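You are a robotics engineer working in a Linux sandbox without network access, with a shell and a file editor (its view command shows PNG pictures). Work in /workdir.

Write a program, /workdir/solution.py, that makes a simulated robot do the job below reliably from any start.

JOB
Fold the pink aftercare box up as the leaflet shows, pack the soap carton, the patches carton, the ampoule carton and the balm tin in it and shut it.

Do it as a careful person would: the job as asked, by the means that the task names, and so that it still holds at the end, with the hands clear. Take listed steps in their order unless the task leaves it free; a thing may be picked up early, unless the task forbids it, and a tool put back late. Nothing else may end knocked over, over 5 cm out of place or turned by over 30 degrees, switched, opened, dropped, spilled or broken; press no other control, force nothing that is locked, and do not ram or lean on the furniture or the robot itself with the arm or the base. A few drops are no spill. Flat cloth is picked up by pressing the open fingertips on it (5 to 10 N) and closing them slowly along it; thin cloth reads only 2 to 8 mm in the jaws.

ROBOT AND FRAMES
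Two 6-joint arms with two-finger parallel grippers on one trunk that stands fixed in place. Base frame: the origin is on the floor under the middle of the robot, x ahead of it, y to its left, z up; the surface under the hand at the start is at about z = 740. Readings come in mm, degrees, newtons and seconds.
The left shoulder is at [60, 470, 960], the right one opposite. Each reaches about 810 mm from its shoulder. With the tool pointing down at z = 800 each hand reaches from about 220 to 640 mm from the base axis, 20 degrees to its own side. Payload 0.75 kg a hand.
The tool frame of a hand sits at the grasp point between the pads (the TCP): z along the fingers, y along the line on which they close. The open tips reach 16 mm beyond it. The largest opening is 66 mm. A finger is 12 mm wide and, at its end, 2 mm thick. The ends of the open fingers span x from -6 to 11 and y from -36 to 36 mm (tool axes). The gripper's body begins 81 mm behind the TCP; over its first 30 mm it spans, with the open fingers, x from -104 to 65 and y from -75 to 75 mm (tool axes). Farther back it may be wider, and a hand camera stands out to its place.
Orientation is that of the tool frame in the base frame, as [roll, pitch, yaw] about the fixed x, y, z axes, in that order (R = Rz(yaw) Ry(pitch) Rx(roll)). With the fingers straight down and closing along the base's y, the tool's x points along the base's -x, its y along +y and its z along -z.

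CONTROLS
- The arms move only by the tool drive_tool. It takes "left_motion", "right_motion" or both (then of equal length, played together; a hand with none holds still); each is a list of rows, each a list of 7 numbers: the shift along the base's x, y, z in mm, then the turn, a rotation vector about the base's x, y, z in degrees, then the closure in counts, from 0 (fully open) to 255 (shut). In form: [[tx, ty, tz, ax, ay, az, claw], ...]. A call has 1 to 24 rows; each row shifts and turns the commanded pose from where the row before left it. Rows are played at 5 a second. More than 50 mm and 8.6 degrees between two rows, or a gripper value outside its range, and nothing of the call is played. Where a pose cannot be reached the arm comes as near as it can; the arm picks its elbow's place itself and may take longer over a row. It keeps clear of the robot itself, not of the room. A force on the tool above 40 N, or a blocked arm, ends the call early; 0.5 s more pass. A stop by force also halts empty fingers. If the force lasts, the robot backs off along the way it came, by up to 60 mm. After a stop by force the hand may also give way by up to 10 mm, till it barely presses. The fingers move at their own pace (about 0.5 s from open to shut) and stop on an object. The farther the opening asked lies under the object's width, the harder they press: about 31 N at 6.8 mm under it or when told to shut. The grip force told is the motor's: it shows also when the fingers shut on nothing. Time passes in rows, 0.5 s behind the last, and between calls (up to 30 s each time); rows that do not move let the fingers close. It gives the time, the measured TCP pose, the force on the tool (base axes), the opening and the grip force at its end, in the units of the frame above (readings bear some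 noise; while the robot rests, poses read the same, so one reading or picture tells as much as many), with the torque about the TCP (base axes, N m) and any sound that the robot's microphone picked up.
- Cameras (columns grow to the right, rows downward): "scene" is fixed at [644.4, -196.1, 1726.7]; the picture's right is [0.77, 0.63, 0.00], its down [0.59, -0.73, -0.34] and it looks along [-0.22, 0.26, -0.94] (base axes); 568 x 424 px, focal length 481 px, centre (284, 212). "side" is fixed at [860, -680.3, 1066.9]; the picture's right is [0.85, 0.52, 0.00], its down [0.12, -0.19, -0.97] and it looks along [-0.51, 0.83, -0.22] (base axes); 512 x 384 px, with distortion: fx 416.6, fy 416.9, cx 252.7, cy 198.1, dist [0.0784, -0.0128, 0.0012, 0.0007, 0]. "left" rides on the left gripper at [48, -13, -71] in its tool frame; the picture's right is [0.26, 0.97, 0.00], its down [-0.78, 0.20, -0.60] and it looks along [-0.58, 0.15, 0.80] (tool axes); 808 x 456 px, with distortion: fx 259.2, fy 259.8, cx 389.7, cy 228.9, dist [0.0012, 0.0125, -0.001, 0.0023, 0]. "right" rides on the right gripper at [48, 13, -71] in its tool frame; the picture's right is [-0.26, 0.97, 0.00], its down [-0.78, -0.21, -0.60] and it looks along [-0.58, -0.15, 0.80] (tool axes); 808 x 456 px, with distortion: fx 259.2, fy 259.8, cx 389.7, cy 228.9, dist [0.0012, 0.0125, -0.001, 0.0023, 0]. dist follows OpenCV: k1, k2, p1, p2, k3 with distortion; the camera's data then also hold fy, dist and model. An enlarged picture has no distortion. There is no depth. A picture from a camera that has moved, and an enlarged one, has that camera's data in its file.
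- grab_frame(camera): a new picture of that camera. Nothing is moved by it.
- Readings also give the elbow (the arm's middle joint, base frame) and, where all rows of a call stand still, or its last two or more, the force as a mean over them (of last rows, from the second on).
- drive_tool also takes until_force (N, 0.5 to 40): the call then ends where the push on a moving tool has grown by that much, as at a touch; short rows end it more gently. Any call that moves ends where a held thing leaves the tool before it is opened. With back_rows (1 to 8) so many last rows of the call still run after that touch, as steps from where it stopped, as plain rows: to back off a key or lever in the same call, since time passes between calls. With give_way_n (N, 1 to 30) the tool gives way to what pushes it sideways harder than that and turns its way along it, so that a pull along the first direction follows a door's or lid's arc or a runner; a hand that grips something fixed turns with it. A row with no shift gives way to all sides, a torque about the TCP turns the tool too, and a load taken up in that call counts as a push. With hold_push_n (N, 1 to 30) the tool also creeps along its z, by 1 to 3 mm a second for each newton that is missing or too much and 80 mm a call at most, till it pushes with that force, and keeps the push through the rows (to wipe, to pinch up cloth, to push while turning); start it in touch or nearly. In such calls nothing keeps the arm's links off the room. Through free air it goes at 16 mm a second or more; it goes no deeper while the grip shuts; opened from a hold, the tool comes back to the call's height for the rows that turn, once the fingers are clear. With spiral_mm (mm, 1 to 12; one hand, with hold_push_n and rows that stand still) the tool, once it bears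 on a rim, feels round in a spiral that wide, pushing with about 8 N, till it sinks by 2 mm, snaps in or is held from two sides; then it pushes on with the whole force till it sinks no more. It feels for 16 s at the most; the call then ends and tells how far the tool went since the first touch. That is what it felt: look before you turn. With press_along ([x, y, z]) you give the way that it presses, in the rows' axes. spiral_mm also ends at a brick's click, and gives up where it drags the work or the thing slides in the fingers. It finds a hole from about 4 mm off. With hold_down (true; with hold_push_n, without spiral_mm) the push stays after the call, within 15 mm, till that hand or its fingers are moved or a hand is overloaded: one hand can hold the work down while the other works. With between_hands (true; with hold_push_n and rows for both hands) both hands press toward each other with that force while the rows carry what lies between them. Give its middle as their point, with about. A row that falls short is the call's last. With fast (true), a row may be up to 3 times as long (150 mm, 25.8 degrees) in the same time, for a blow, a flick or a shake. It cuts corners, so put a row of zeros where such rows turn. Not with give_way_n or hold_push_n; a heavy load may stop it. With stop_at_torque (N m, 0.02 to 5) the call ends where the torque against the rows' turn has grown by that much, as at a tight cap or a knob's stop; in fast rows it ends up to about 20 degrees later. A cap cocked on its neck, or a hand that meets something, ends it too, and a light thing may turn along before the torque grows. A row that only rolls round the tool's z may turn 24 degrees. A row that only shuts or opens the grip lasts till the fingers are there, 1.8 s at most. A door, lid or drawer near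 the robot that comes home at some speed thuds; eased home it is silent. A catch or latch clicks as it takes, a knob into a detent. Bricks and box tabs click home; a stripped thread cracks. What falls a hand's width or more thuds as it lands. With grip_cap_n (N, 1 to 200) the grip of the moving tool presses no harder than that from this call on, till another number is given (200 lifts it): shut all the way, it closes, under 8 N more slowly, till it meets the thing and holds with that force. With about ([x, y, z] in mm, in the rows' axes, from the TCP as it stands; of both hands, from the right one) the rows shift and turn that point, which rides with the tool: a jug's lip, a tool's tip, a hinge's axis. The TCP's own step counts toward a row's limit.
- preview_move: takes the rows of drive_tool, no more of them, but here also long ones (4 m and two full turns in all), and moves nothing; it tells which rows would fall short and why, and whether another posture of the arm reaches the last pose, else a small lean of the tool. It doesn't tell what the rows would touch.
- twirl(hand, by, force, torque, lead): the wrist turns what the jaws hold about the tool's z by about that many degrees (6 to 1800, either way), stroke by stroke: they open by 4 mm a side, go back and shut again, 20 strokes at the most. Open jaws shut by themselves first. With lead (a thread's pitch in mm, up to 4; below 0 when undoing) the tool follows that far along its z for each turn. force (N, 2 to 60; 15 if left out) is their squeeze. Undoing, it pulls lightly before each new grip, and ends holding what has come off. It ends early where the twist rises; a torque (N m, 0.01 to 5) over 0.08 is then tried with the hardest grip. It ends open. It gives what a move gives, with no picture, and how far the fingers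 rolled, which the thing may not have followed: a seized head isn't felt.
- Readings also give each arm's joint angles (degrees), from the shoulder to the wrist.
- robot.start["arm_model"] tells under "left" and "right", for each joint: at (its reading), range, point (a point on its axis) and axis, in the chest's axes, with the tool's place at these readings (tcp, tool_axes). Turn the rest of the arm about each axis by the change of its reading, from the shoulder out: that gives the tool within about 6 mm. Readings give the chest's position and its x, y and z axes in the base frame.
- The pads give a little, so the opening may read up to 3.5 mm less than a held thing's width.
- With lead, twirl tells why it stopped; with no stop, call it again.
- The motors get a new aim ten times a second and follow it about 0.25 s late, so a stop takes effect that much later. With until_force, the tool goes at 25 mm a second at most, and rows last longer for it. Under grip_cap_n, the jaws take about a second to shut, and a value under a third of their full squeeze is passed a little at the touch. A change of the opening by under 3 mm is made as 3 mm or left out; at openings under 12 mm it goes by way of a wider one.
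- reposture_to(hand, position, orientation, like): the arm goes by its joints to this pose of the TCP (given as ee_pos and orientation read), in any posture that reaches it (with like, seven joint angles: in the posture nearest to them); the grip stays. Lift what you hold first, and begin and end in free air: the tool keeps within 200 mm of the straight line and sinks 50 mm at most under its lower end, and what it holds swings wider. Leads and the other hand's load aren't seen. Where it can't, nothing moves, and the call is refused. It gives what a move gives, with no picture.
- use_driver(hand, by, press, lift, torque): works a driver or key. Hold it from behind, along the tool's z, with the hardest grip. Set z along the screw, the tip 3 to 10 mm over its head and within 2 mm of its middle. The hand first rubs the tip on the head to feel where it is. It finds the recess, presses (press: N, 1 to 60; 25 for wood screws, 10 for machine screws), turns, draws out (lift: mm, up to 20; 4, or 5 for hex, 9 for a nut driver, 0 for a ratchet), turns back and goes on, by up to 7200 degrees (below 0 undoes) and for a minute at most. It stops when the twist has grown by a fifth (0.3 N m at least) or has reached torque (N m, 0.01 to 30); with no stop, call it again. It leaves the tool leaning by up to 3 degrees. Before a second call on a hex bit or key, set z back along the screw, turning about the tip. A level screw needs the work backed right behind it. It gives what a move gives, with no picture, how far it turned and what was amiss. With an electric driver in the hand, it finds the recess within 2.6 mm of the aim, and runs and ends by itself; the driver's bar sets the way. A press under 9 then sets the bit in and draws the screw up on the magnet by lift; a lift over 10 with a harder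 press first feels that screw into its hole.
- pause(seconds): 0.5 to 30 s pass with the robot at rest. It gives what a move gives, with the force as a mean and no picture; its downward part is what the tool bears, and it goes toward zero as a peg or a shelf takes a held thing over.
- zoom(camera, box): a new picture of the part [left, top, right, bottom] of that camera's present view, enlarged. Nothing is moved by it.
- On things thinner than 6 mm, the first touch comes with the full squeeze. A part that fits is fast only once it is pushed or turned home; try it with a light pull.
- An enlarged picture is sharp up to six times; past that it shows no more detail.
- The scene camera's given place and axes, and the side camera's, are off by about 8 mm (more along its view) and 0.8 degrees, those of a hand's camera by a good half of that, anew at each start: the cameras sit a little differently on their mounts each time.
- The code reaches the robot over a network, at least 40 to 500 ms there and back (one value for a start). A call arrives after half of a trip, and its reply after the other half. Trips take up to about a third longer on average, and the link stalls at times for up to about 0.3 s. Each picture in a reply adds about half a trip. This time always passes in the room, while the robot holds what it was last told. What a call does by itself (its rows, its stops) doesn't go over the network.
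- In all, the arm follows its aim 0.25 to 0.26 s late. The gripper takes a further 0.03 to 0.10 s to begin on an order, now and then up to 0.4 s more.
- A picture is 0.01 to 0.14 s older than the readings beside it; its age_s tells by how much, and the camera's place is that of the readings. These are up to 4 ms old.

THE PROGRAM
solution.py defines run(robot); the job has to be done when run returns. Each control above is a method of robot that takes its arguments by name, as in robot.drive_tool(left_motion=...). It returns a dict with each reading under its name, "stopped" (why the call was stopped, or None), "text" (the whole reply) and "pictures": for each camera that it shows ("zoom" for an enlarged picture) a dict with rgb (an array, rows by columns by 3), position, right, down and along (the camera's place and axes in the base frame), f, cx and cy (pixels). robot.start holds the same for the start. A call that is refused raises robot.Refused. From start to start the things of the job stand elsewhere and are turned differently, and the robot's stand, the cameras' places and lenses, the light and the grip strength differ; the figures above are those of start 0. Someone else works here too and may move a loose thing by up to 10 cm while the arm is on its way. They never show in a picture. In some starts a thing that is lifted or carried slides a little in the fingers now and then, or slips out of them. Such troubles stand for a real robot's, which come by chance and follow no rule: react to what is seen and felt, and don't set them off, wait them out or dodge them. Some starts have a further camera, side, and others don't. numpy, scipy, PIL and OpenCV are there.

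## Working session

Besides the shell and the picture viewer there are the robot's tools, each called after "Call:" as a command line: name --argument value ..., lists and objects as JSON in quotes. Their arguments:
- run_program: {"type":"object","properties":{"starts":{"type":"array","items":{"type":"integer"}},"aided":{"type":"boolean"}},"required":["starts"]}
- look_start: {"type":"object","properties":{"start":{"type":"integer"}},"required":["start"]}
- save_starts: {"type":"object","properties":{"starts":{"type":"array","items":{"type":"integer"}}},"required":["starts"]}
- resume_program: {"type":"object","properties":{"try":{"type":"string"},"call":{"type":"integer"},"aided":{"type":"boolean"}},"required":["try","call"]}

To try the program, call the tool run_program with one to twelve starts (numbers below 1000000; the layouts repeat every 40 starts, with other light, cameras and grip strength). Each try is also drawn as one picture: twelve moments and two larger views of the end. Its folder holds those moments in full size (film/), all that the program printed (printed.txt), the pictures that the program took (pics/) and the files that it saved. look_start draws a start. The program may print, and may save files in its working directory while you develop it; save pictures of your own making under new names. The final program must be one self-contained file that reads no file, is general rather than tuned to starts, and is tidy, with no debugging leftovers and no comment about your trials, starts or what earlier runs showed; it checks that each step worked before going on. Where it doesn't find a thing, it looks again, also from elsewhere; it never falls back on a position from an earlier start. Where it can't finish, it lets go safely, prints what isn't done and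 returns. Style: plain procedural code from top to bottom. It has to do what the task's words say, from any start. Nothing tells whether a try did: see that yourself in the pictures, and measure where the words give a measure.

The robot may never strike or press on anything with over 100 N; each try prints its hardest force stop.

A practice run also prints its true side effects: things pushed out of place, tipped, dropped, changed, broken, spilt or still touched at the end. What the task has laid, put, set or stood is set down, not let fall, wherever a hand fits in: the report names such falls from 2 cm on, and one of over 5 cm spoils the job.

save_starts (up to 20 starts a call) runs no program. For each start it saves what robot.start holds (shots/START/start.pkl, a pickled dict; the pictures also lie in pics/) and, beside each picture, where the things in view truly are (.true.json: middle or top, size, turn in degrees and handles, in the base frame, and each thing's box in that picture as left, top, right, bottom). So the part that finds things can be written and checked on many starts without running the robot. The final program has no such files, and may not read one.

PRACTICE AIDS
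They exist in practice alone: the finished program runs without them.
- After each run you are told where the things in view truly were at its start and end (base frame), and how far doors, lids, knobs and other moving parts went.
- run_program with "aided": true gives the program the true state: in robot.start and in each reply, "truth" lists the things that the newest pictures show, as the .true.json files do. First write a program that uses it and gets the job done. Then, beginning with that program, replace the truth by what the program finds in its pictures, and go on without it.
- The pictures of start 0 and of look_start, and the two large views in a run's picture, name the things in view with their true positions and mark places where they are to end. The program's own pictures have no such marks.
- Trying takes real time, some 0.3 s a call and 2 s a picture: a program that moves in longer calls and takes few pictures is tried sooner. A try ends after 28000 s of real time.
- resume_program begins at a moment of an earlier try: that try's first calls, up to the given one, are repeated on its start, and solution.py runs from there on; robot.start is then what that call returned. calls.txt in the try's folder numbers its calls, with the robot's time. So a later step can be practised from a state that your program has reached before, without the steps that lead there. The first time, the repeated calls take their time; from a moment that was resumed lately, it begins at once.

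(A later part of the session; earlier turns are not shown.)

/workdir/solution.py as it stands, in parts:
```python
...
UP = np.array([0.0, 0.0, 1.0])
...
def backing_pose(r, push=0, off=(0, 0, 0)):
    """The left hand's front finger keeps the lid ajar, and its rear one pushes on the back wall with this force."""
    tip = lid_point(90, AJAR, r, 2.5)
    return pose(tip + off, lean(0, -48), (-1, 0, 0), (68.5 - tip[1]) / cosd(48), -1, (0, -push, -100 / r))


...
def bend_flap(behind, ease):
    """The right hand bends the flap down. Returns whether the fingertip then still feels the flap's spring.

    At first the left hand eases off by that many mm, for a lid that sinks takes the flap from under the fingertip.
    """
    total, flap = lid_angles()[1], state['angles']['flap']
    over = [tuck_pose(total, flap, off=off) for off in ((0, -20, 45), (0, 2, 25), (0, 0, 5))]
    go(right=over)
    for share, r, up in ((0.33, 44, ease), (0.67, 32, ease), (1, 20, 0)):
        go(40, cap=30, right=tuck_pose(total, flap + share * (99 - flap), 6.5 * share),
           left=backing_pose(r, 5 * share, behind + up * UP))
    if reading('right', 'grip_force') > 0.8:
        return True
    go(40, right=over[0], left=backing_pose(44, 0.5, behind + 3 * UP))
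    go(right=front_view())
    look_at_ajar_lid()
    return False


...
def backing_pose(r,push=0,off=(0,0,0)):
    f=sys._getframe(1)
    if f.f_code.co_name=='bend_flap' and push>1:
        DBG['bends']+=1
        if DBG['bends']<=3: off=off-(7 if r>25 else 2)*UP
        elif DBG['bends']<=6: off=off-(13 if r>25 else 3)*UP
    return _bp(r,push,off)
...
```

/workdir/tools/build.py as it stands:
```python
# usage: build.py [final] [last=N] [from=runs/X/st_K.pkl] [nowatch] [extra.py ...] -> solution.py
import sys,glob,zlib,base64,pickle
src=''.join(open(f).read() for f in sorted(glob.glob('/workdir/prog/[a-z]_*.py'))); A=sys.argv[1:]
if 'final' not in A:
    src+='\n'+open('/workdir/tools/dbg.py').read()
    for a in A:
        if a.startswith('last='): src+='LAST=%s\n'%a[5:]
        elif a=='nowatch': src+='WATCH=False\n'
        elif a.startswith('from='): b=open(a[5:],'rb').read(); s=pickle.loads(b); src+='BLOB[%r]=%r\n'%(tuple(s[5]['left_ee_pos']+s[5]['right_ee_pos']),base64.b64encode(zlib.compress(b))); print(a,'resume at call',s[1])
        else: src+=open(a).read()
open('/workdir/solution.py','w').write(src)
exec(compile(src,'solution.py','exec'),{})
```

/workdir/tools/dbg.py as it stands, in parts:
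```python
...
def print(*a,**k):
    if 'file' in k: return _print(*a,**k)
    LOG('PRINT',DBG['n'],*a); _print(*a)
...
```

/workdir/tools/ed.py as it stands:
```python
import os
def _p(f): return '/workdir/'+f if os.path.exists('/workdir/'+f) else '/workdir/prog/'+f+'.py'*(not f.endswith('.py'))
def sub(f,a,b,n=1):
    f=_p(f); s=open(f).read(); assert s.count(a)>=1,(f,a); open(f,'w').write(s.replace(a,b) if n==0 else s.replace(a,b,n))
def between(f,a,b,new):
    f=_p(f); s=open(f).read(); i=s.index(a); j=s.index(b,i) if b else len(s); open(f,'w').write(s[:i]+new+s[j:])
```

```bash
cd /workdir; sed -E 's/ (wt|fw|iw|rfe|lfe|rbe|lbe|rw|lw|ls|rs)[0-9]+//g' runs/109_start131/log.txt | head -120; grep bend_flap runs/109_start131/trace.txt | cut -c1-200 | head -30
```

```text
 look 7 shut_lid r  direct 262/0.87/0.7 [347,55,-42] err [-2,2,0] nudge 0.0 fl=62(54)
 look 11 shut_lid l   162/0.98/0.8 [346,56,-42] err [-3,3,0] nudge 0.3 bw=38(38) lid=-0(-1) fl=54(54)
   ~ swing_lid_over 20 bw90 lid56 fl54 [350,56,-42,0]
 look 24 swing_lid_over r   134/0.97/0.8 [348,59,-42] err [-2,3,0] nudge 0.0 rbe=85(90) bw=90(90) lid=59(58) fl=53(54)
   swing_lid_over 24 ->  
   ~ bend_flap 26 fl54 bw90 lid58 [350,56,-42,0]
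   ~ bend_flap 28 bw90 fl56 lid63 [349,55,-42,0]
   ~ bend_flap 30 bw87 fl56 lid70 [347,52,-42,0]
   ~ bend_flap 32 bw90 lid66 fl56 [342,47,-42,0]
   ~ bend_flap 34 fl56 bw85 lid51 [339,44,-43,0]
   ~ bend_flap 36 bw85 lid51 fl56 [339,44,-43,0]
 look 38 bend_flap r   150/0.91/0.6 [338,47,-42] err [-1,3,1] nudge 0.1 bw=90(85) lid=47(51) fl=55(56)
 look 41 tuck_flap r  direct 151/0.87/0.6 [328,38,-42] err [-1,4,1] nudge 0.2 bw=89(86) lid=48(50) fl=55(56)
   ~ bend_flap 43 fl56 bw86 lid50 [329,34,-43,0]
   ~ bend_flap 45 bw90 lid64 fl56 [327,31,-43,0]
   ~ bend_flap 47 bw90 lid68 fl56 [324,29,-43,0]
   ~ bend_flap 49 bw90 lid63 fl55 [320,25,-43,0]
   ~ bend_flap 51 bw81 fl55 lid48 [311,15,-43,0]
   ~ bend_flap 53 bw81 lid48 fl55 [311,15,-43,0]
 look 55 bend_flap r   168/0.89/0.5 [309,19,-43] err [-2,4,-0] nudge 0.3 bw=89(81) lid=40(48) fl=55(55)
PRINT 55 Could not shut the lid: the lid has slipped from under the left hand
 look 65 find_box l   172/0.90/1.5 [308,12,-43] err [-1,0,-0] nudge 0.1 bw=50(50) lid=37(37) fl=56(55)
 look 71 hold_front r   75/0.99/1.4 [305,15,-43] err [-4,3,0] nudge 0.1 
 look 82 shut_lid r   259/0.89/0.7 [350,55,-42] err [-1,5,-0] nudge 0.3 fl=56(55)
 look 86 shut_lid l   101/1.00/2.4 [350,54,-42] err [-1,4,-0] nudge 0.1 bw=48(49) lid=39(37) fl=54(55)
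   ~ swing_lid_over 95 bw90 lid57 fl55 [354,54,-43,0]
 look 99 swing_lid_over r   145/0.97/0.7 [353,57,-43] err [-1,3,0] nudge 0.1 bw=92(90) lid=55(57) fl=55(55)
   swing_lid_over 99 ->  
   ~ bend_flap 101 fl55 bw90 lid57 [354,54,-43,0]
   ~ bend_flap 103 fl75 bw89 lid59 [354,54,-43,0]
   ~ bend_flap 105 fl97 bw86 lid59 [351,50,-43,0]
   ~ bend_flap 107 fl117 bw87 lid58 [349,48,-43,0]
   ~ bear_down 109 fl126 bw87 lid60 [349,48,-43,0]
   ~ bear_down 111 fl125 bw87 lid61 [349,48,-43,0]
   ~ bear_down 113 fl125 bw88 lid62 [349,48,-43,0]
   ~ bear_down 115 fl127 bw88 lid67 [349,48,-43,0]
   ~ bear_down 117 fl126 bw88 lid70 [349,48,-43,0]
   ~ bear_down 119 fl126 bw90 lid73 [349,48,-43,0]
   ~ tuck_flap 122 bw90 fl88 lid93 [348,48,-43,0]
   tuck_flap 124 ->  
 look 128 shut_lid l   87/0.93/1.9 [349,51,-43] err [1,3,-0] nudge 0.1 bw=83(88) lid=96(92) fl=85(87)
 look 132 settle_front r   156/0.97/0.7 [346,53,-43] err [-2,5,-0] nudge 0.4 
   land_on_ridge 135 right -61 -> -60 
   ~ settle_front 138 fl85 lid93 [348,48,-43,0]
   ~ settle_front 140 fl85 lid93 [348,47,-43,0]
   ~ settle_front 142 fl85 lid93 [348,47,-43,0]
   ~ settle_front 144 fl85 lid93 [348,47,-43,0]
 look 149 shut_lid l   89/0.99/2.2 [349,50,-43] err [2,4,-0] nudge 0.0 wt=84(91) bw=84(88) lid=95(93) fl=85(87)
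   ~ end 151 bw88 lid93 fl87 [347,46,-43,0]
25 bend_flap  r [0.4,-38.6,114] off [0.4,-0.9,-1.2] F [-1,2,2] w 43.8/44 g 0.1
27 bend_flap  l [-3,47.1,49.6] off [-3,0.8,-2] F [-6,1,5] w 56.7/57 g 1.6 r [0.3,-36.1,102.1] off [0.3,-0.8,-2.9] F [2,-12,-1] w 43.8/44 g 0.1
29 bend_flap  l [-2.8,49.8,48.6] off [-2.6,-1.7,-2.2] F [-7,3,3] w 42.3/42 g 0.6 r [0.2,-30.7,99.5] off [0.1,0.4,-1] F [3,-15,2] w 44.4/44 g 1.7
31 bend_flap  l [-3.9,46.9,50] off [-3.6,-9.6,-3.2] F [-6,-0,3] w 27.0/26 g 1.0 r [8.3,-21,98] off [8.1,5,0.7] F [3,-12,1] w 43.8/44 g 0.3
33 bend_flap  l [-2.5,47.3,56.8] off [-2.4,1,-2.7] F [7,1,-3] w 57.0/57 g 0.0 r [0.3,-59.1,155.4] off [0.3,-1.3,0.2] F [-3,12,-0] w 43.8/44 g 0.0
35 bend_flap  r [0,-120.4,130.1] off [-0,-0.4,0.1] F [-2,7,-2] w 65.7/66 g 0.1
42 bend_flap  r [0.4,-23.3,137.9] off [0.4,-0.3,-1.8] F [-1,1,2] w 43.8/44 g 0.1
44 bend_flap  l [-1.7,46.5,47.3] off [-1.7,0.2,-1.2] F [2,2,3] w 57.0/57 g 0.1 r [2.3,-22.4,125.7] off [2.3,-0.9,-3.6] F [-1,1,3] w 43.8/44 g 0.0
46 bend_flap  l [-3.4,44.6,47.2] off [-3.2,-6.7,-0.7] F [-5,-0,5] w 42.3/42 g 1.5 r [2.9,-16.2,122] off [2.9,2.2,-2.3] F [2,-11,0] w 43.8/44 g 0.0
48 bend_flap  l [-4.2,45.3,50.3] off [-3.8,-11.2,-1.9] F [0,1,2] w 26.7/26 g 1.0 r [6,-9.2,119.4] off [5.9,5.1,-1.1] F [2,-11,0] w 43.8/44 g 0.1
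50 bend_flap  l [-3.4,46.7,55.9] off [-3.2,0.3,-3.6] F [8,2,-3] w 56.7/57 g 0.1 r [-0.1,-44.2,179.8] off [-0.1,-1.3,0.1] F [-3,11,0] w 43.8/44 g 0.0
52 bend_flap  r [-0,-120.3,129.9] off [-0.1,-0.3,-0.1] F [-3,5,-2] w 64.8/66 g 0.1
100 bend_flap  r [-1.6,-37.4,114.9] off [-1.5,-0.9,-1.9] F [-1,1,3] w 45.6/44 g 0.0
102 bend_flap  l [-3.4,47.9,56.3] off [-3.2,2.2,-2.2] F [0,2,-4] w 56.4/57 g 1.2 r [-1.2,-34.2,104.4] off [-1.2,-0.3,-2.5] F [2,-13,1] w 42.9/44 g 0.3
104 bend_flap  l [-2.6,49.4,56.2] off [-2.5,-1.5,-1.5] F [-7,2,3] w 42.0/42 g 0.7 r [-0.8,-28.7,102.4] off [-0.8,1.3,-0.2] F [3,-15,2] w 43.2/44 g 1.5
106 bend_flap  l [-2.3,51.5,54.6] off [-2.1,-4.5,-0.5] F [-3,4,6] w 26.7/26 g 1.3 r [-0.6,-24.6,100.3] off [-0.7,0.8,0.8] F [2,-16,2] w 43.5/44 g 1.6
```

```bash
cd /workdir && python - <<'EOF'
import glob,re
for d in sorted(glob.glob('runs/09[789]*')):
    try: tr=open(d+'/trace.txt').readlines(); L=open(d+'/log.txt').read()
    except OSError: continue
    for i,l in enumerate(tr):
        if 'tuck_flap' in l and not re.search('tuck_flap|bear_down',tr[i-1]):
            m=re.search(r' l \[(.*?)\] off \[(.*?)\].* r \[(.*?)\] off \[(.*?)\]',tr[i+3]); lo=eval(m[2]); ro=eval(m[4])
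            after=L.split('   tuck_flap ')[1].split('\n')[1] if '   tuck_flap ' in L else ''
            print(d[5:],f'Ly {lo[1]:+.1f} Ry {ro[1]:+.1f} squeeze {ro[1]-lo[1]:.1f}',re.findall(r'((?:bw|lid|fl))=\d+\((\w+)\)',after),'| end',re.findall(r'(?:bw|lid|fl)\d+',L.strip().split('\n')[-1])); break
EOF
```

```text
097_start105 Ly -1.1 Ry +0.6 squeeze 1.7 [('bw', '88'), ('lid', '94'), ('fl', '86')] | end ['bw88', 'lid93', 'fl86']
097_start106 Ly -3.6 Ry +1.4 squeeze 5.0 [('bw', '51'), ('lid', '53'), ('fl', '35')] | end ['bw88', 'lid93', 'fl87']
097_start107 Ly -4.5 Ry -0.3 squeeze 4.2 [('bw', '88'), ('lid', '93'), ('fl', '87')] | end ['bw88', 'lid93', 'fl87']
097_start108 Ly -3.6 Ry +1.5 squeeze 5.1 [('bw', '90'), ('lid', '93'), ('fl', 'nan')] | end ['bw88', 'lid93', 'fl87']
097_start109 Ly -4.3 Ry +1.2 squeeze 5.5 [('bw', '90'), ('lid', '93'), ('fl', 'nan')] | end ['bw88', 'lid93', 'fl86']
097_start110 Ly -2.1 Ry +1.1 squeeze 3.2 [('bw', '88'), ('lid', '93'), ('fl', '87')] | end ['bw88', 'lid93', 'fl87']
097_start111 Ly -0.9 Ry -1.0 squeeze -0.1 [('bw', '88'), ('lid', '95'), ('fl', 'nan')] | end ['bw88', 'lid95', 'fl83']
097_start112 Ly -3.0 Ry -0.1 squeeze 2.9 [('bw', '88'), ('lid', '93'), ('fl', '86')] | end ['bw88', 'lid93', 'fl87']
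097_start114 Ly -0.5 Ry -0.3 squeeze 0.2 [('bw', '88'), ('lid', '93'), ('fl', '86')] | end ['bw88', 'lid93', 'fl85']
097_start93 Ly +0.2 Ry +0.8 squeeze 0.6 [('bw', '88'), ('lid', '94'), ('fl', '86')] | end ['bw88', 'lid93', 'fl86']
097_start95 Ly -2.6 Ry -0.2 squeeze 2.4 [('bw', '88'), ('lid', '94'), ('fl', '85')] | end ['bw88', 'lid94', 'fl85']
098_start106 Ly -0.3 Ry +0.7 squeeze 1.0 [('bw', '88'), ('lid', '95'), ('fl', '85')] | end ['bw88', 'lid95', 'fl84']
098_start110 Ly -3.5 Ry -1.5 squeeze 2.0 [('bw', '88'), ('lid', '94'), ('fl', '86')] | end ['bw88', 'lid93', 'fl87']
098_start113 Ly -3.8 Ry -2.6 squeeze 1.2 [('bw', '88'), ('lid', '94'), ('fl', '86')] | end ['bw88', 'lid94']
098_start114 Ly +0.1 Ry +0.0 squeeze -0.1 [('bw', '88'), ('lid', '93'), ('fl', '86')] | end ['bw88', 'lid93', 'fl86']
098_start116 Ly -3.7 Ry +0.4 squeeze 4.1 [('bw', '88'), ('lid', '93'), ('fl', '86')] | end ['bw88', 'lid92', 'fl87']
098_start117 Ly -2.0 Ry +2.9 squeeze 4.9 [('bw', '88'), ('lid', '93'), ('fl', '86')] | end ['bw88', 'lid93', 'fl86']
098_start120 Ly -3.4 Ry +0.9 squeeze 4.3 [('bw', '88'), ('lid', '93'), ('fl', '87')] | end ['bw88', 'lid92', 'fl87']
098_start121 Ly -2.3 Ry +0.2 squeeze 2.5 [('bw', '88'), ('lid', '93'), ('fl', '86')] | end ['bw88', 'lid93', 'fl86']
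098_start122 Ly +0.4 Ry +0.8 squeeze 0.4 [('bw', '88'), ('lid', '94'), ('fl', '86')] | end ['bw88', 'lid94', 'fl84']
098_start93 Ly +0.0 Ry +0.8 squeeze 0.8 [('bw', '88'), ('lid', '93'), ('fl', '87')] | end ['bw88', 'lid93', 'fl86']
098_start94 Ly -4.9 Ry -0.5 squeeze 4.4 [('bw', '88'), ('lid', '93'), ('fl', '86')] | end ['bw88', 'lid93', 'fl87']
099_start115 Ly -2.5 Ry +0.3 squeeze 2.8 [('bw', '88'), ('lid', '93'), ('fl', '86')] | end ['bw88', 'lid93', 'fl85']
099_start116 Ly -5.0 Ry +1.5 squeeze 6.5 [('bw', '88'), ('lid', '93'), ('fl', '86')] | end ['bw88', 'lid93', 'fl87']
099_start118 Ly -2.7 Ry +2.8 squeeze 5.5 [('bw', '88'), ('lid', '93'), ('fl', '87')] | end ['bw88', 'lid93', 'fl87']
099_start119 Ly -3.0 Ry +1.1 squeeze 4.1 [('bw', '88'), ('lid', '94'), ('fl', '86')] | end ['bw88', 'lid93', 'fl87']
099_start120 Ly -2.1 Ry +0.7 squeeze 2.8 [('bw', '88'), ('lid', '94'), ('fl', '86')] | end ['bw88', 'lid93', 'fl85']
099_start122 Ly -1.0 Ry +1.4 squeeze 2.4 [('bw', '88'), ('lid', '93'), ('fl', '87')] | end ['bw88', 'lid93', 'fl85']
099_start123 Ly -1.6 Ry +2.4 squeeze 4.0 [('bw', '88'), ('lid', '93'), ('fl', '87')] | end ['bw88', 'lid93', 'fl87']
099_start124 Ly -2.2 Ry +1.9 squeeze 4.1 [('bw', '88'), ('lid', '93'), ('fl', '87')] | end ['bw88', 'lid93', 'fl87']
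099_start125 Ly -0.9 Ry +1.6 squeeze 2.5 [('bw', '88'), ('lid', '94'), ('fl', '86')] | end ['bw88', 'lid93', 'fl85']
099_start126 Ly -0.6 Ry +2.4 squeeze 3.0 [('bw', '88'), ('lid', '94'), ('fl', '86')] | end ['bw88', 'lid93', 'fl85']
099_start128 Ly -2.2 Ry +2.4 squeeze 4.6 [('bw', '88'), ('lid', '94'), ('fl', '86')] | end ['bw88', 'lid93', 'fl86']
099_start129 Ly -2.3 Ry -1.4 squeeze 0.9 [('bw', '88'), ('lid', '93'), ('fl', '86')] | end ['bw88', 'lid93', 'fl85']
```

```bash
cd /workdir && python - <<'EOF'
exec(open('tools/ed.py').read())
sub('j_shut','left=backing_pose(r, 5 * share, behind + up * UP))','left=backing_pose(r, 4 * share, behind + up * UP))')
EOF
python tools/build.py final && cp solution.py keep/final110.py && rm -rf keep/prog110 && cp -r prog keep/prog110 && diff keep/final100.py solution.py; python -m pyflakes solution.py 2>&1 | head; wc -l solution.py
```

```text
2103a2104,2109
> def look_at_ajar_lid():
>     state['angles'].update({'back wall': 90, 'lid': AJAR - 90})
>     if not look('right', [{'lid': lid} for lid in range(42, 75, 4)] + LID_STAGES) or lid_angles()[1] < 134:
>         raise Trouble('the lid has slipped from under the left hand')
> 
> 
2127,2129c2133,2152
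<     state['angles'].update({'back wall': 90, 'lid': AJAR - 90})
<     if not look('right', [{'lid': lid} for lid in range(42, 75, 4)] + LID_STAGES) or lid_angles()[1] < 134:
<         raise Trouble('the lid has slipped from under the left hand')
---
>     look_at_ajar_lid()
> 
> 
> def bend_flap(behind, ease):
>     """The right hand bends the flap down. Returns whether the fingertip then still feels the flap's spring.
> 
>     At first the left hand eases off by that many mm, for a lid that sinks takes the flap from under the fingertip.
>     """
>     total, flap = lid_angles()[1], state['angles']['flap']
>     over = [tuck_pose(total, flap, off=off) for off in ((0, -20, 45), (0, 2, 25), (0, 0, 5))]
>     go(right=over)
>     for share, r, up in ((0.33, 44, ease), (0.67, 32, ease), (1, 20, 0)):
>         go(40, cap=30, right=tuck_pose(total, flap + share * (99 - flap), 6.5 * share),
>            left=backing_pose(r, 4 * share, behind + up * UP))
>     if reading('right', 'grip_force') > 0.8:
>         return True
>     go(40, right=over[0], left=backing_pose(44, 0.5, behind + 3 * UP))
>     go(right=front_view())
>     look_at_ajar_lid()
>     return False
2137d2159
<     start, flap = lid_angles()[1], state['angles']['flap']
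2139,2142c2161,2166
<     go(right=[tuck_pose(start, flap, off=off) for off in ((0, -20, 45), (0, 2, 25), (0, 0, 5))])
<     for share in (0.33, 0.67, 1):
<         go(40, cap=30, right=tuck_pose(start, flap + share * (99 - flap), 6.5 * share),
<            left=backing_pose(44 - 24 * share, 5 * share, behind))
---
>     if not bend_flap(behind, 2):
>         go(30, left=backing_pose(44, 0.5, behind + 3 * UP))
>         look_at_ajar_lid()
>         if not bend_flap(behind, 5):
>             raise Trouble('the fingertip slides off the flap')
>     start = lid_angles()[1]
python3.13: No module named pyflakes
2284 solution.py
```

Call:
run_program --starts '[142,143,144,145,146,147,148,149,150,151,152,153]'

```text
start 142: the program ran to its end; ended at 1992 s after 848 calls; force stops 0; side effects: none; picture: runs/110_start142/film.png
truly, at the start (base frame, mm): pink aftercare box middle [315.0, 140.0, 741.0], turned -63.0 degrees; soap carton middle [481.0, -87.0, 758.0], turned -51.0 degrees; pink aftercare box inside top [316.0, 140.0, 743.0], turned -63.0 degrees; patches carton middle [629.0, -96.0, 757.0], turned -51.0 degrees; ampoule carton middle [566.0, -18.0, 757.0], turned -51.0 degrees; balm tin middle [543.0, -165.0, 757.0], turned -51.0 degrees; aftercare board middle [555.0, -91.0, 744.0], turned -51.0 degrees; pink aftercare box right front ear middle [284.0, -2.0, 741.0], turned to -0.0 degrees (shut 90.0, open 0.0); pink aftercare box right side middle [366.0, 40.0, 741.0], turned to -0.0 degrees (shut 90.0, open 0.0); pink aftercare box back wall middle [397.0, 182.0, 741.0], turned to -0.0 degrees (shut 90.0, open 0.0); pink aftercare box left side middle [263.0, 239.0, 741.0], turned to -0.0 degrees (shut 90.0, open 0.0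); pink aftercare box front wall middle [233.0, 97.0, 741.0], turned to -0.0 degrees (shut 90.0, open 0.0); pink aftercare box left back ear middle [345.0, 281.0, 741.0], turned to 0.0 degrees (shut 90.0, open 0.0); pink aftercare box wall top middle [207.0, 84.0, 741.0], turned to -0.0 degrees (shut 90.0, open 0.0); pink aftercare box left front ear middle [181.0, 196.0, 741.0], turned to -0.0 degrees (shut 90.0, open 0.0); pink aftercare box right back ear middle [448.0, 82.0, 741.0], turned to 0.0 degrees (shut 90.0, open 0.0)
truly, at the end (base frame, mm): pink aftercare box middle [346.0, 55.0, 741.0], turned -41.0 degrees; soap carton middle [342.0, 98.0, 753.0], turned -41.0 degrees; pink aftercare box inside top [347.0, 56.0, 743.0], turned -41.0 degrees; patches carton middle [391.0, 53.0, 752.0], turned -40.0 degrees; ampoule carton middle [358.0, 16.0, 752.0], turned -40.0 degrees; balm tin middle [306.0, 59.0, 752.0], turned -45.0 degrees; pink aftercare box left back ear middle [343.0, 141.0, 767.0], turned to 89.5 degrees (shut 90.0, open 0.0); pink aftercare box left lid wing middle [287.0, 112.0, 771.0], turned to 89.0 degrees (shut 90.0, open 0.0); pink aftercare box left side middle [280.0, 111.0, 767.0], turned to 89.6 degrees (shut 90.0, open 0.0); pink aftercare box back wall middle [390.0, 106.0, 767.0], turned to 87.6 degrees (shut 90.0, open 0.0); pink aftercare box lid middle [350.0, 60.0, 790.0], turned to 94.5 degrees (shut 90.0, open 0.0); pink aftercare box right back ear middle [431.0, 65.0, 767.0], turned to 89.5 degrees (shut 90.0, open 0.0); pink aftercare box left front ear middle [261.0, 44.0, 767.0], turned to 89.6 degrees (shut 90.0, open 0.0); pink aftercare box wall top middle [304.0, 7.0, 793.0], turned to 90.0 degrees (shut 90.0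, open 0.0); pink aftercare box right front ear middle [348.0, -31.0, 767.0], turned to 89.6 degrees (shut 90.0, open 0.0); pink aftercare box lid flap middle [309.0, 12.0, 767.0], turned to 83.8 degrees (shut 90.0, open 0.0)
truly, parts that move: pink aftercare box right front ear turns from 90 (shut) to 0 (open) degrees: -0 at the start, -21.1 to 133.6 on the way, 89.6 at the end; pink aftercare box right side turns from 90 (shut) to 0 (open) degrees: -0 at the start, -0 to 143.8 on the way, 89.6 at the end; pink aftercare box back wall turns from 90 (shut) to 0 (open) degrees: -0 at the start, -2.9 to 90.5 on the way, 87.6 at the end; pink aftercare box left side turns from 90 (shut) to 0 (open) degrees: -0 at the start, -0 to 139.6 on the way, 89.6 at the end; pink aftercare box front wall turns from 90 (shut) to 0 (open) degrees: -0 at the start, -0.1 to 90.5 on the way, 89.5 at the end; pink aftercare box left back ear turns from 90 (shut) to 0 (open) degrees: 0 at the start, -10.4 to 144.7 on the way, 89.5 at the end; pink aftercare box wall top turns from 90 (shut) to 0 (open) degrees: -0 at the start, -0.2 to 90 on the way, 90 at the end; pink aftercare box left front ear turns from 90 (shut) to 0 (open) degrees: -0 at the start, -10.4 to 132.4 on the way, 89.6 at the end

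start 143: the program ran to its end; ended at 1992 s after 848 calls; force stops 0; side effects: none; picture: runs/110_start143/film.png
truly, at the start (base frame, mm): pink aftercare box middle [345.0, 94.0, 741.0], turned -71.0 degrees; soap carton middle [463.0, -67.0, 758.0], turned -65.0 degrees; pink aftercare box inside top [347.0, 95.0, 743.0], turned -71.0 degrees; patches carton middle [605.0, -111.0, 757.0], turned -65.0 degrees; ampoule carton middle [562.0, -21.0, 757.0], turned -65.0 degrees; balm tin middle [505.0, -158.0, 757.0], turned -65.0 degrees; pink aftercare box right front ear middle [295.0, -42.0, 741.0], turned to -0.0 degrees (shut 90.0, open 0.0); pink aftercare box right side middle [383.0, -12.0, 741.0], turned to -0.0 degrees (shut 90.0, open 0.0); aftercare board middle [534.0, -89.0, 744.0], turned -65.0 degrees; pink aftercare box right back ear middle [469.0, 19.0, 741.0], turned to 0.0 degrees (shut 90.0, open 0.0); pink aftercare box front wall middle [258.0, 64.0, 741.0], turned to -0.0 degrees (shut 90.0, open 0.0); pink aftercare box wall top middle [231.0, 54.0, 741.0], turned to -0.0 degrees (shut 90.0, open 0.0); pink aftercare box inner wall middle [204.0, 45.0, 741.0], turned to -0.0 degrees (shut 90.0, open 0.0); pink aftercare box left front ear middle [221.0, 169.0, 741.0], turned to -0.0 degrees (shut 90.0, open 0.0); pink aftercare box left side middle [308.0, 200.0, 741.0], turned to -0.0 degrees (shut 90.0, open 0.0); pink aftercare box back wall middle [432.0, 125.0, 741.0], turned to -0.0 degrees (shut 90.0, open 0.0)
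truly, at the end (base frame, mm): pink aftercare box middle [350.0, 56.0, 741.0], turned -42.0 degrees; soap carton middle [343.0, 101.0, 753.0], turned -42.0 degrees; pink aftercare box inside top [351.0, 57.0, 743.0], turned -42.0 degrees; patches carton middle [399.0, 55.0, 752.0], turned -41.0 degrees; ampoule carton middle [366.0, 14.0, 752.0], turned -42.0 degrees; balm tin middle [311.0, 62.0, 752.0], turned -52.0 degrees; pink aftercare box left back ear middle [350.0, 142.0, 767.0], turned to 89.5 degrees (shut 90.0, open 0.0); pink aftercare box left lid wing middle [293.0, 114.0, 771.0], turned to 90.3 degrees (shut 90.0, open 0.0); pink aftercare box left side middle [286.0, 114.0, 767.0], turned to 89.7 degrees (shut 90.0, open 0.0); pink aftercare box back wall middle [396.0, 106.0, 767.0], turned to 87.6 degrees (shut 90.0, open 0.0); pink aftercare box lid middle [355.0, 61.0, 790.0], turned to 94.4 degrees (shut 90.0, open 0.0); pink aftercare box right back ear middle [436.0, 64.0, 767.0], turned to 89.5 degrees (shut 90.0, open 0.0); pink aftercare box left front ear middle [265.0, 47.0, 767.0], turned to 89.6 degrees (shut 90.0, open 0.0); pink aftercare box right front ear middle [350.0, -30.0, 767.0], turned to 89.6 degrees (shut 90.0, open 0.0); pink aftercare box wall top middle [308.0, 9.0, 792.0], turned to 94.1 degrees (shut 90.0, open 0.0); pink aftercare box lid flap middle [313.0, 15.0, 767.0], turned to 83.9 degrees (shut 90.0, open 0.0)
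truly, parts that move: pink aftercare box right front ear turns from 90 (shut) to 0 (open) degrees: -0 at the start, -17.4 to 135.6 on the way, 89.6 at the end; pink aftercare box right side turns from 90 (shut) to 0 (open) degrees: -0 at the start, -0 to 142.4 on the way, 89.7 at the end; pink aftercare box right back ear turns from 90 (shut) to 0 (open) degrees: 0 at the start, -17.3 to 142.2 on the way, 89.5 at the end; pink aftercare box front wall turns from 90 (shut) to 0 (open) degrees: -0 at the start, -0.2 to 90.6 on the way, 89.5 at the end; pink aftercare box wall top turns from 90 (shut) to 0 (open) degrees: -0 at the start, -2.3 to 94.1 on the way, 94.1 at the end; pink aftercare box inner wall turns from 90 (shut) to 0 (open) degrees: -0 at the start, -0 to 122.3 on the way, 86.4 at the end; pink aftercare box left front ear turns from 90 (shut) to 0 (open) degrees: -0 at the start, -16.1 to 132.1 on the way, 89.6 at the end; pink aftercare box left side turns from 90 (shut) to 0 (open) degrees: -0 at the start, -0 to 142 on the way, 89.7 at the end
Could not roll the front wall in: the far finger has caught on the edge of the inner wall

start 144: the program ran to its end; ended at 2063 s after 845 calls; force stops 0; side effects: none; picture: runs/110_start144/film.png
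truly, at the start (base frame, mm): pink aftercare box middle [353.0, 144.0, 741.0], turned -43.0 degrees; soap carton middle [490.0, -90.0, 758.0], turned -43.0 degrees; pink aftercare box inside top [354.0, 145.0, 743.0], turned -43.0 degrees; patches carton middle [639.0, -79.0, 757.0], turned -43.0 degrees; ampoule carton middle [566.0, -11.0, 757.0], turned -43.0 degrees; balm tin middle [563.0, -159.0, 757.0], turned -43.0 degrees; pink aftercare box back wall middle [415.0, 212.0, 741.0], turned to -0.0 degrees (shut 90.0, open 0.0); pink aftercare box left back ear middle [332.0, 287.0, 741.0], turned to 0.0 degrees (shut 90.0, open 0.0); pink aftercare box left side middle [270.0, 220.0, 741.0], turned to -0.0 degrees (shut 90.0, open 0.0); pink aftercare box lid middle [474.0, 276.0, 741.0], turned to -0.0 degrees (shut 90.0, open 0.0); pink aftercare box right back ear middle [498.0, 136.0, 741.0], turned to 0.0 degrees (shut 90.0, open 0.0); pink aftercare box right side middle [436.0, 68.0, 741.0], turned to -0.0 degrees (shut 90.0, open 0.0); pink aftercare box front wall middle [291.0, 76.0, 741.0], turned to -0.0 degrees (shut 90.0, open 0.0); pink aftercare box left lid wing middle [402.0, 347.0, 741.0], turned to 0.0 degrees (shut 90.0, open 0.0); pink aftercare box left front ear middle [208.0, 152.0, 741.0], turned to -0.0 degrees (shut 90.0, open 0.0); pink aftercare box wall top middle [271.0, 55.0, 741.0], turned to -0.0 degrees (shut 90.0, open 0.0)
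truly, at the end (base frame, mm): pink aftercare box middle [345.0, 50.0, 741.0], turned -42.0 degrees; soap carton middle [339.0, 94.0, 753.0], turned -42.0 degrees; pink aftercare box inside top [346.0, 51.0, 743.0], turned -42.0 degrees; patches carton middle [393.0, 45.0, 752.0], turned -42.0 degrees; ampoule carton middle [358.0, 11.0, 752.0], turned -41.0 degrees; balm tin middle [303.0, 52.0, 752.0], turned -28.0 degrees; pink aftercare box left back ear middle [344.0, 136.0, 767.0], turned to 89.4 degrees (shut 90.0, open 0.0); pink aftercare box left lid wing middle [287.0, 108.0, 773.0], turned to 91.2 degrees (shut 90.0, open 0.0); pink aftercare box left side middle [280.0, 108.0, 767.0], turned to 89.6 degrees (shut 90.0, open 0.0); pink aftercare box back wall middle [390.0, 101.0, 767.0], turned to 87.5 degrees (shut 90.0, open 0.0); pink aftercare box lid middle [350.0, 55.0, 792.0], turned to 93.0 degrees (shut 90.0, open 0.0); pink aftercare box right front ear middle [345.0, -35.0, 767.0], turned to 89.6 degrees (shut 90.0, open 0.0); pink aftercare box right back ear middle [430.0, 59.0, 767.0], turned to 89.4 degrees (shut 90.0, open 0.0); pink aftercare box left front ear middle [260.0, 41.0, 767.0], turned to 89.6 degrees (shut 90.0, open 0.0); pink aftercare box wall top middle [302.0, 3.0, 792.0], turned to 92.5 degrees (shut 90.0, open 0.0); pink aftercare box lid flap middle [308.0, 9.0, 770.0], turned to 86.0 degrees (shut 90.0, open 0.0)
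truly, parts that move: pink aftercare box back wall turns from 90 (shut) to 0 (open) degrees: -0 at the start, -7 to 90.5 on the way, 87.5 at the end; pink aftercare box left back ear turns from 90 (shut) to 0 (open) degrees: 0 at the start, -8.8 to 144.3 on the way, 89.4 at the end; pink aftercare box left side turns from 90 (shut) to 0 (open) degrees: -0 at the start, -0 to 138.8 on the way, 89.6 at the end; pink aftercare box lid turns from 90 (shut) to 0 (open) degrees: -0 at the start, -0.5 to 93.1 on the way, 93 at the end; pink aftercare box right back ear turns from 90 (shut) to 0 (open) degrees: 0 at the start, -12.1 to 149.8 on the way, 89.4 at the end; pink aftercare box right side turns from 90 (shut) to 0 (open) degrees: -0 at the start, -0 to 140.4 on the way, 89.6 at the end; pink aftercare box front wall turns from 90 (shut) to 0 (open) degrees: -0 at the start, -0.1 to 91.1 on the way, 89.5 at the end; pink aftercare box left lid wing turns from 90 (shut) to 0 (open) degrees: 0 at the start, 0 to 153.8 on the way, 91.2 at the end

start 145: the program ran to its end; ended at 1796 s after 826 calls; force stops 0; side effects: none; picture: runs/110_start145/film.png
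truly, at the start (base frame, mm): pink aftercare box middle [303.0, 161.0, 741.0], turned -26.0 degrees; soap carton middle [466.0, -92.0, 758.0], turned -42.0 degrees; pink aftercare box inside top [304.0, 163.0, 743.0], turned -26.0 degrees; patches carton middle [614.0, -78.0, 757.0], turned -42.0 degrees; ampoule carton middle [540.0, -11.0, 757.0], turned -42.0 degrees; balm tin middle [540.0, -159.0, 757.0], turned -42.0 degrees; pink aftercare box right front ear middle [364.0, 29.0, 741.0], turned to -0.0 degrees (shut 90.0, open 0.0); pink aftercare box inner wall middle [238.0, 26.0, 741.0], turned to 0.0 degrees (shut 90.0, open 0.0); pink aftercare box front wall middle [263.0, 78.0, 741.0], turned to -0.0 degrees (shut 90.0, open 0.0); pink aftercare box right side middle [404.0, 113.0, 741.0], turned to -0.0 degrees (shut 90.0, open 0.0); pink aftercare box back wall middle [343.0, 244.0, 741.0], turned to -0.0 degrees (shut 90.0, open 0.0); pink aftercare box wall top middle [251.0, 52.0, 741.0], turned to -0.0 degrees (shut 90.0, open 0.0); pink aftercare box left side middle [202.0, 210.0, 741.0], turned to -0.0 degrees (shut 90.0, open 0.0); pink aftercare box right back ear middle [444.0, 195.0, 741.0], turned to 0.0 degrees (shut 90.0, open 0.0); aftercare board middle [540.0, -85.0, 744.0], turned -42.0 degrees; pink aftercare box left front ear middle [162.0, 126.0, 741.0], turned to -0.0 degrees (shut 90.0, open 0.0)
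truly, at the end (base frame, mm): pink aftercare box middle [342.0, 53.0, 741.0], turned -42.0 degrees; soap carton middle [339.0, 95.0, 753.0], turned -41.0 degrees; pink aftercare box inside top [343.0, 54.0, 743.0], turned -42.0 degrees; patches carton middle [393.0, 47.0, 752.0], turned -42.0 degrees; ampoule carton middle [357.0, 11.0, 752.0], turned -41.0 degrees; balm tin middle [302.0, 58.0, 752.0], turned -27.0 degrees; pink aftercare box left back ear middle [341.0, 139.0, 767.0], turned to 89.5 degrees (shut 90.0, open 0.0); pink aftercare box left lid wing middle [284.0, 111.0, 771.0], turned to 89.1 degrees (shut 90.0, open 0.0); pink aftercare box left side middle [277.0, 110.0, 767.0], turned to 89.8 degrees (shut 90.0, open 0.0); pink aftercare box back wall middle [387.0, 104.0, 767.0], turned to 87.6 degrees (shut 90.0, open 0.0); pink aftercare box lid middle [347.0, 58.0, 790.0], turned to 94.3 degrees (shut 90.0, open 0.0); pink aftercare box right back ear middle [428.0, 62.0, 767.0], turned to 89.5 degrees (shut 90.0, open 0.0); pink aftercare box right front ear middle [343.0, -32.0, 767.0], turned to 89.6 degrees (shut 90.0, open 0.0); pink aftercare box left front ear middle [257.0, 44.0, 767.0], turned to 89.6 degrees (shut 90.0, open 0.0); pink aftercare box wall top middle [300.0, 5.0, 792.0], turned to 94.6 degrees (shut 90.0, open 0.0); pink aftercare box lid flap middle [305.0, 11.0, 767.0], turned to 84.0 degrees (shut 90.0, open 0.0)
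truly, parts that move: pink aftercare box right front ear turns from 90 (shut) to 0 (open) degrees: -0 at the start, -14.5 to 135.1 on the way, 89.6 at the end; pink aftercare box inner wall turns from 90 (shut) to 0 (open) degrees: 0 at the start, 0 to 123.8 on the way, 85.9 at the end; pink aftercare box front wall turns from 90 (shut) to 0 (open) degrees: -0 at the start, -0.2 to 90.6 on the way, 89.5 at the end; pink aftercare box right side turns from 90 (shut) to 0 (open) degrees: -0 at the start, -0 to 141.5 on the way, 89.8 at the end; pink aftercare box back wall turns from 90 (shut) to 0 (open) degrees: -0 at the start, -2.3 to 90.6 on the way, 87.6 at the end; pink aftercare box wall top turns from 90 (shut) to 0 (open) degrees: -0 at the start, -0.1 to 94.6 on the way, 94.6 at the end; pink aftercare box left side turns from 90 (shut) to 0 (open) degrees: -0 at the start, -0 to 142 on the way, 89.8 at the end; pink aftercare box right back ear turns from 90 (shut) to 0 (open) degrees: 0 at the start, -14.4 to 144.4 on the way, 89.5 at the end

start 146: the program ran to its end; ended at 1881 s after 866 calls; force stops 0; side effects: none; picture: runs/110_start146/film.png
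truly, at the start (base frame, mm): pink aftercare box middle [381.0, 126.0, 741.0], turned -52.0 degrees; soap carton middle [488.0, -91.0, 758.0], turned -49.0 degrees; pink aftercare box inside top [383.0, 127.0, 743.0], turned -52.0 degrees; patches carton middle [637.0, -94.0, 757.0], turned -49.0 degrees; ampoule carton middle [571.0, -18.0, 757.0], turned -49.0 degrees; balm tin middle [554.0, -166.0, 757.0], turned -49.0 degrees; pink aftercare box right front ear middle [377.0, -19.0, 741.0], turned to -0.0 degrees (shut 90.0, open 0.0); aftercare board middle [562.0, -92.0, 744.0], turned -49.0 degrees; pink aftercare box front wall middle [308.0, 69.0, 741.0], turned to -0.0 degrees (shut 90.0, open 0.0); pink aftercare box wall top middle [286.0, 51.0, 741.0], turned to -0.0 degrees (shut 90.0, open 0.0); pink aftercare box left front ear middle [239.0, 157.0, 741.0], turned to -0.0 degrees (shut 90.0, open 0.0); pink aftercare box inner wall middle [263.0, 34.0, 741.0], turned to -0.0 degrees (shut 90.0, open 0.0); pink aftercare box right side middle [450.0, 38.0, 741.0], turned to -0.0 degrees (shut 90.0, open 0.0); pink aftercare box left side middle [312.0, 214.0, 741.0], turned to -0.0 degrees (shut 90.0, open 0.0); pink aftercare box back wall middle [454.0, 183.0, 741.0], turned to -0.0 degrees (shut 90.0, open 0.0); pink aftercare box left back ear middle [385.0, 271.0, 741.0], turned to 0.0 degrees (shut 90.0, open 0.0)
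truly, at the end (base frame, mm): pink aftercare box middle [354.0, 52.0, 741.0], turned -43.0 degrees; soap carton middle [350.0, 94.0, 753.0], turned -42.0 degrees; pink aftercare box inside top [355.0, 53.0, 743.0], turned -43.0 degrees; patches carton middle [407.0, 47.0, 752.0], turned -43.0 degrees; ampoule carton middle [369.0, 12.0, 752.0], turned -43.0 degrees; balm tin middle [312.0, 54.0, 752.0], turned -33.0 degrees; pink aftercare box left back ear middle [354.0, 138.0, 767.0], turned to 89.4 degrees (shut 90.0, open 0.0); pink aftercare box left lid wing middle [296.0, 110.0, 773.0], turned to 90.5 degrees (shut 90.0, open 0.0); pink aftercare box left side middle [290.0, 110.0, 767.0], turned to 89.7 degrees (shut 90.0, open 0.0); pink aftercare box back wall middle [400.0, 102.0, 767.0], turned to 87.6 degrees (shut 90.0, open 0.0); pink aftercare box lid middle [359.0, 57.0, 792.0], turned to 93.3 degrees (shut 90.0, open 0.0); pink aftercare box right back ear middle [440.0, 59.0, 767.0], turned to 89.4 degrees (shut 90.0, open 0.0); pink aftercare box right front ear middle [353.0, -34.0, 767.0], turned to 89.6 degrees (shut 90.0, open 0.0); pink aftercare box left front ear middle [269.0, 44.0, 767.0], turned to 89.6 degrees (shut 90.0, open 0.0); pink aftercare box wall top middle [311.0, 5.0, 792.0], turned to 93.9 degrees (shut 90.0, open 0.0); pink aftercare box lid flap middle [316.0, 11.0, 770.0], turned to 85.1 degrees (shut 90.0, open 0.0)
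truly, parts that move: pink aftercare box right front ear turns from 90 (shut) to 0 (open) degrees: -0 at the start, -11 to 134.4 on the way, 89.6 at the end; pink aftercare box front wall turns from 90 (shut) to 0 (open) degrees: -0 at the start, -0.1 to 91.3 on the way, 89.5 at the end; pink aftercare box wall top turns from 90 (shut) to 0 (open) degrees: -0 at the start, -0.2 to 93.9 on the way, 93.9 at the end; pink aftercare box left front ear turns from 90 (shut) to 0 (open) degrees: -0 at the start, -9.7 to 133.4 on the way, 89.6 at the end; pink aftercare box inner wall turns from 90 (shut) to 0 (open) degrees: -0 at the start, -0 to 119.8 on the way, 86.6 at the end; pink aftercare box right side turns from 90 (shut) to 0 (open) degrees: -0 at the start, -0 to 139.5 on the way, 89.7 at the end; pink aftercare box left side turns from 90 (shut) to 0 (open) degrees: -0 at the start, -0 to 139.3 on the way, 89.7 at the end; pink aftercare box back wall turns from 90 (shut) to 0 (open) degrees: -0 at the start, -1.4 to 90.5 on the way, 87.6 at the end

start 147: the program ran to its end; ended at 1706 s after 838 calls; force stops 1, the hardest at 40 N; side effects: none; picture: runs/110_start147/film.png
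truly, at the start (base frame, mm): pink aftercare box middle [328.0, 99.0, 741.0], turned -13.0 degrees; soap carton middle [474.0, -85.0, 758.0], turned -43.0 degrees; pink aftercare box inside top [328.0, 101.0, 743.0], turned -13.0 degrees; patches carton middle [623.0, -74.0, 757.0], turned -43.0 degrees; ampoule carton middle [550.0, -5.0, 757.0], turned -43.0 degrees; balm tin middle [547.0, -154.0, 757.0], turned -43.0 degrees; pink aftercare box back wall middle [349.0, 189.0, 741.0], turned to -0.0 degrees (shut 90.0, open 0.0); pink aftercare box right back ear middle [458.0, 163.0, 741.0], turned to 0.0 degrees (shut 90.0, open 0.0); pink aftercare box lid middle [369.0, 274.0, 741.0], turned to -0.0 degrees (shut 90.0, open 0.0); pink aftercare box right side middle [437.0, 73.0, 741.0], turned to -0.0 degrees (shut 90.0, open 0.0); pink aftercare box right lid wing middle [468.0, 253.0, 741.0], turned to 0.0 degrees (shut 90.0, open 0.0); pink aftercare box left back ear middle [240.0, 214.0, 741.0], turned to 0.0 degrees (shut 90.0, open 0.0); pink aftercare box left lid wing middle [272.0, 300.0, 741.0], turned to 0.0 degrees (shut 90.0, open 0.0); pink aftercare box left side middle [219.0, 125.0, 741.0], turned to -0.0 degrees (shut 90.0, open 0.0); pink aftercare box lid flap middle [388.0, 354.0, 741.0], turned to 0.0 degrees (shut 90.0, open 0.0); pink aftercare box front wall middle [307.0, 9.0, 741.0], turned to -0.0 degrees (shut 90.0, open 0.0)
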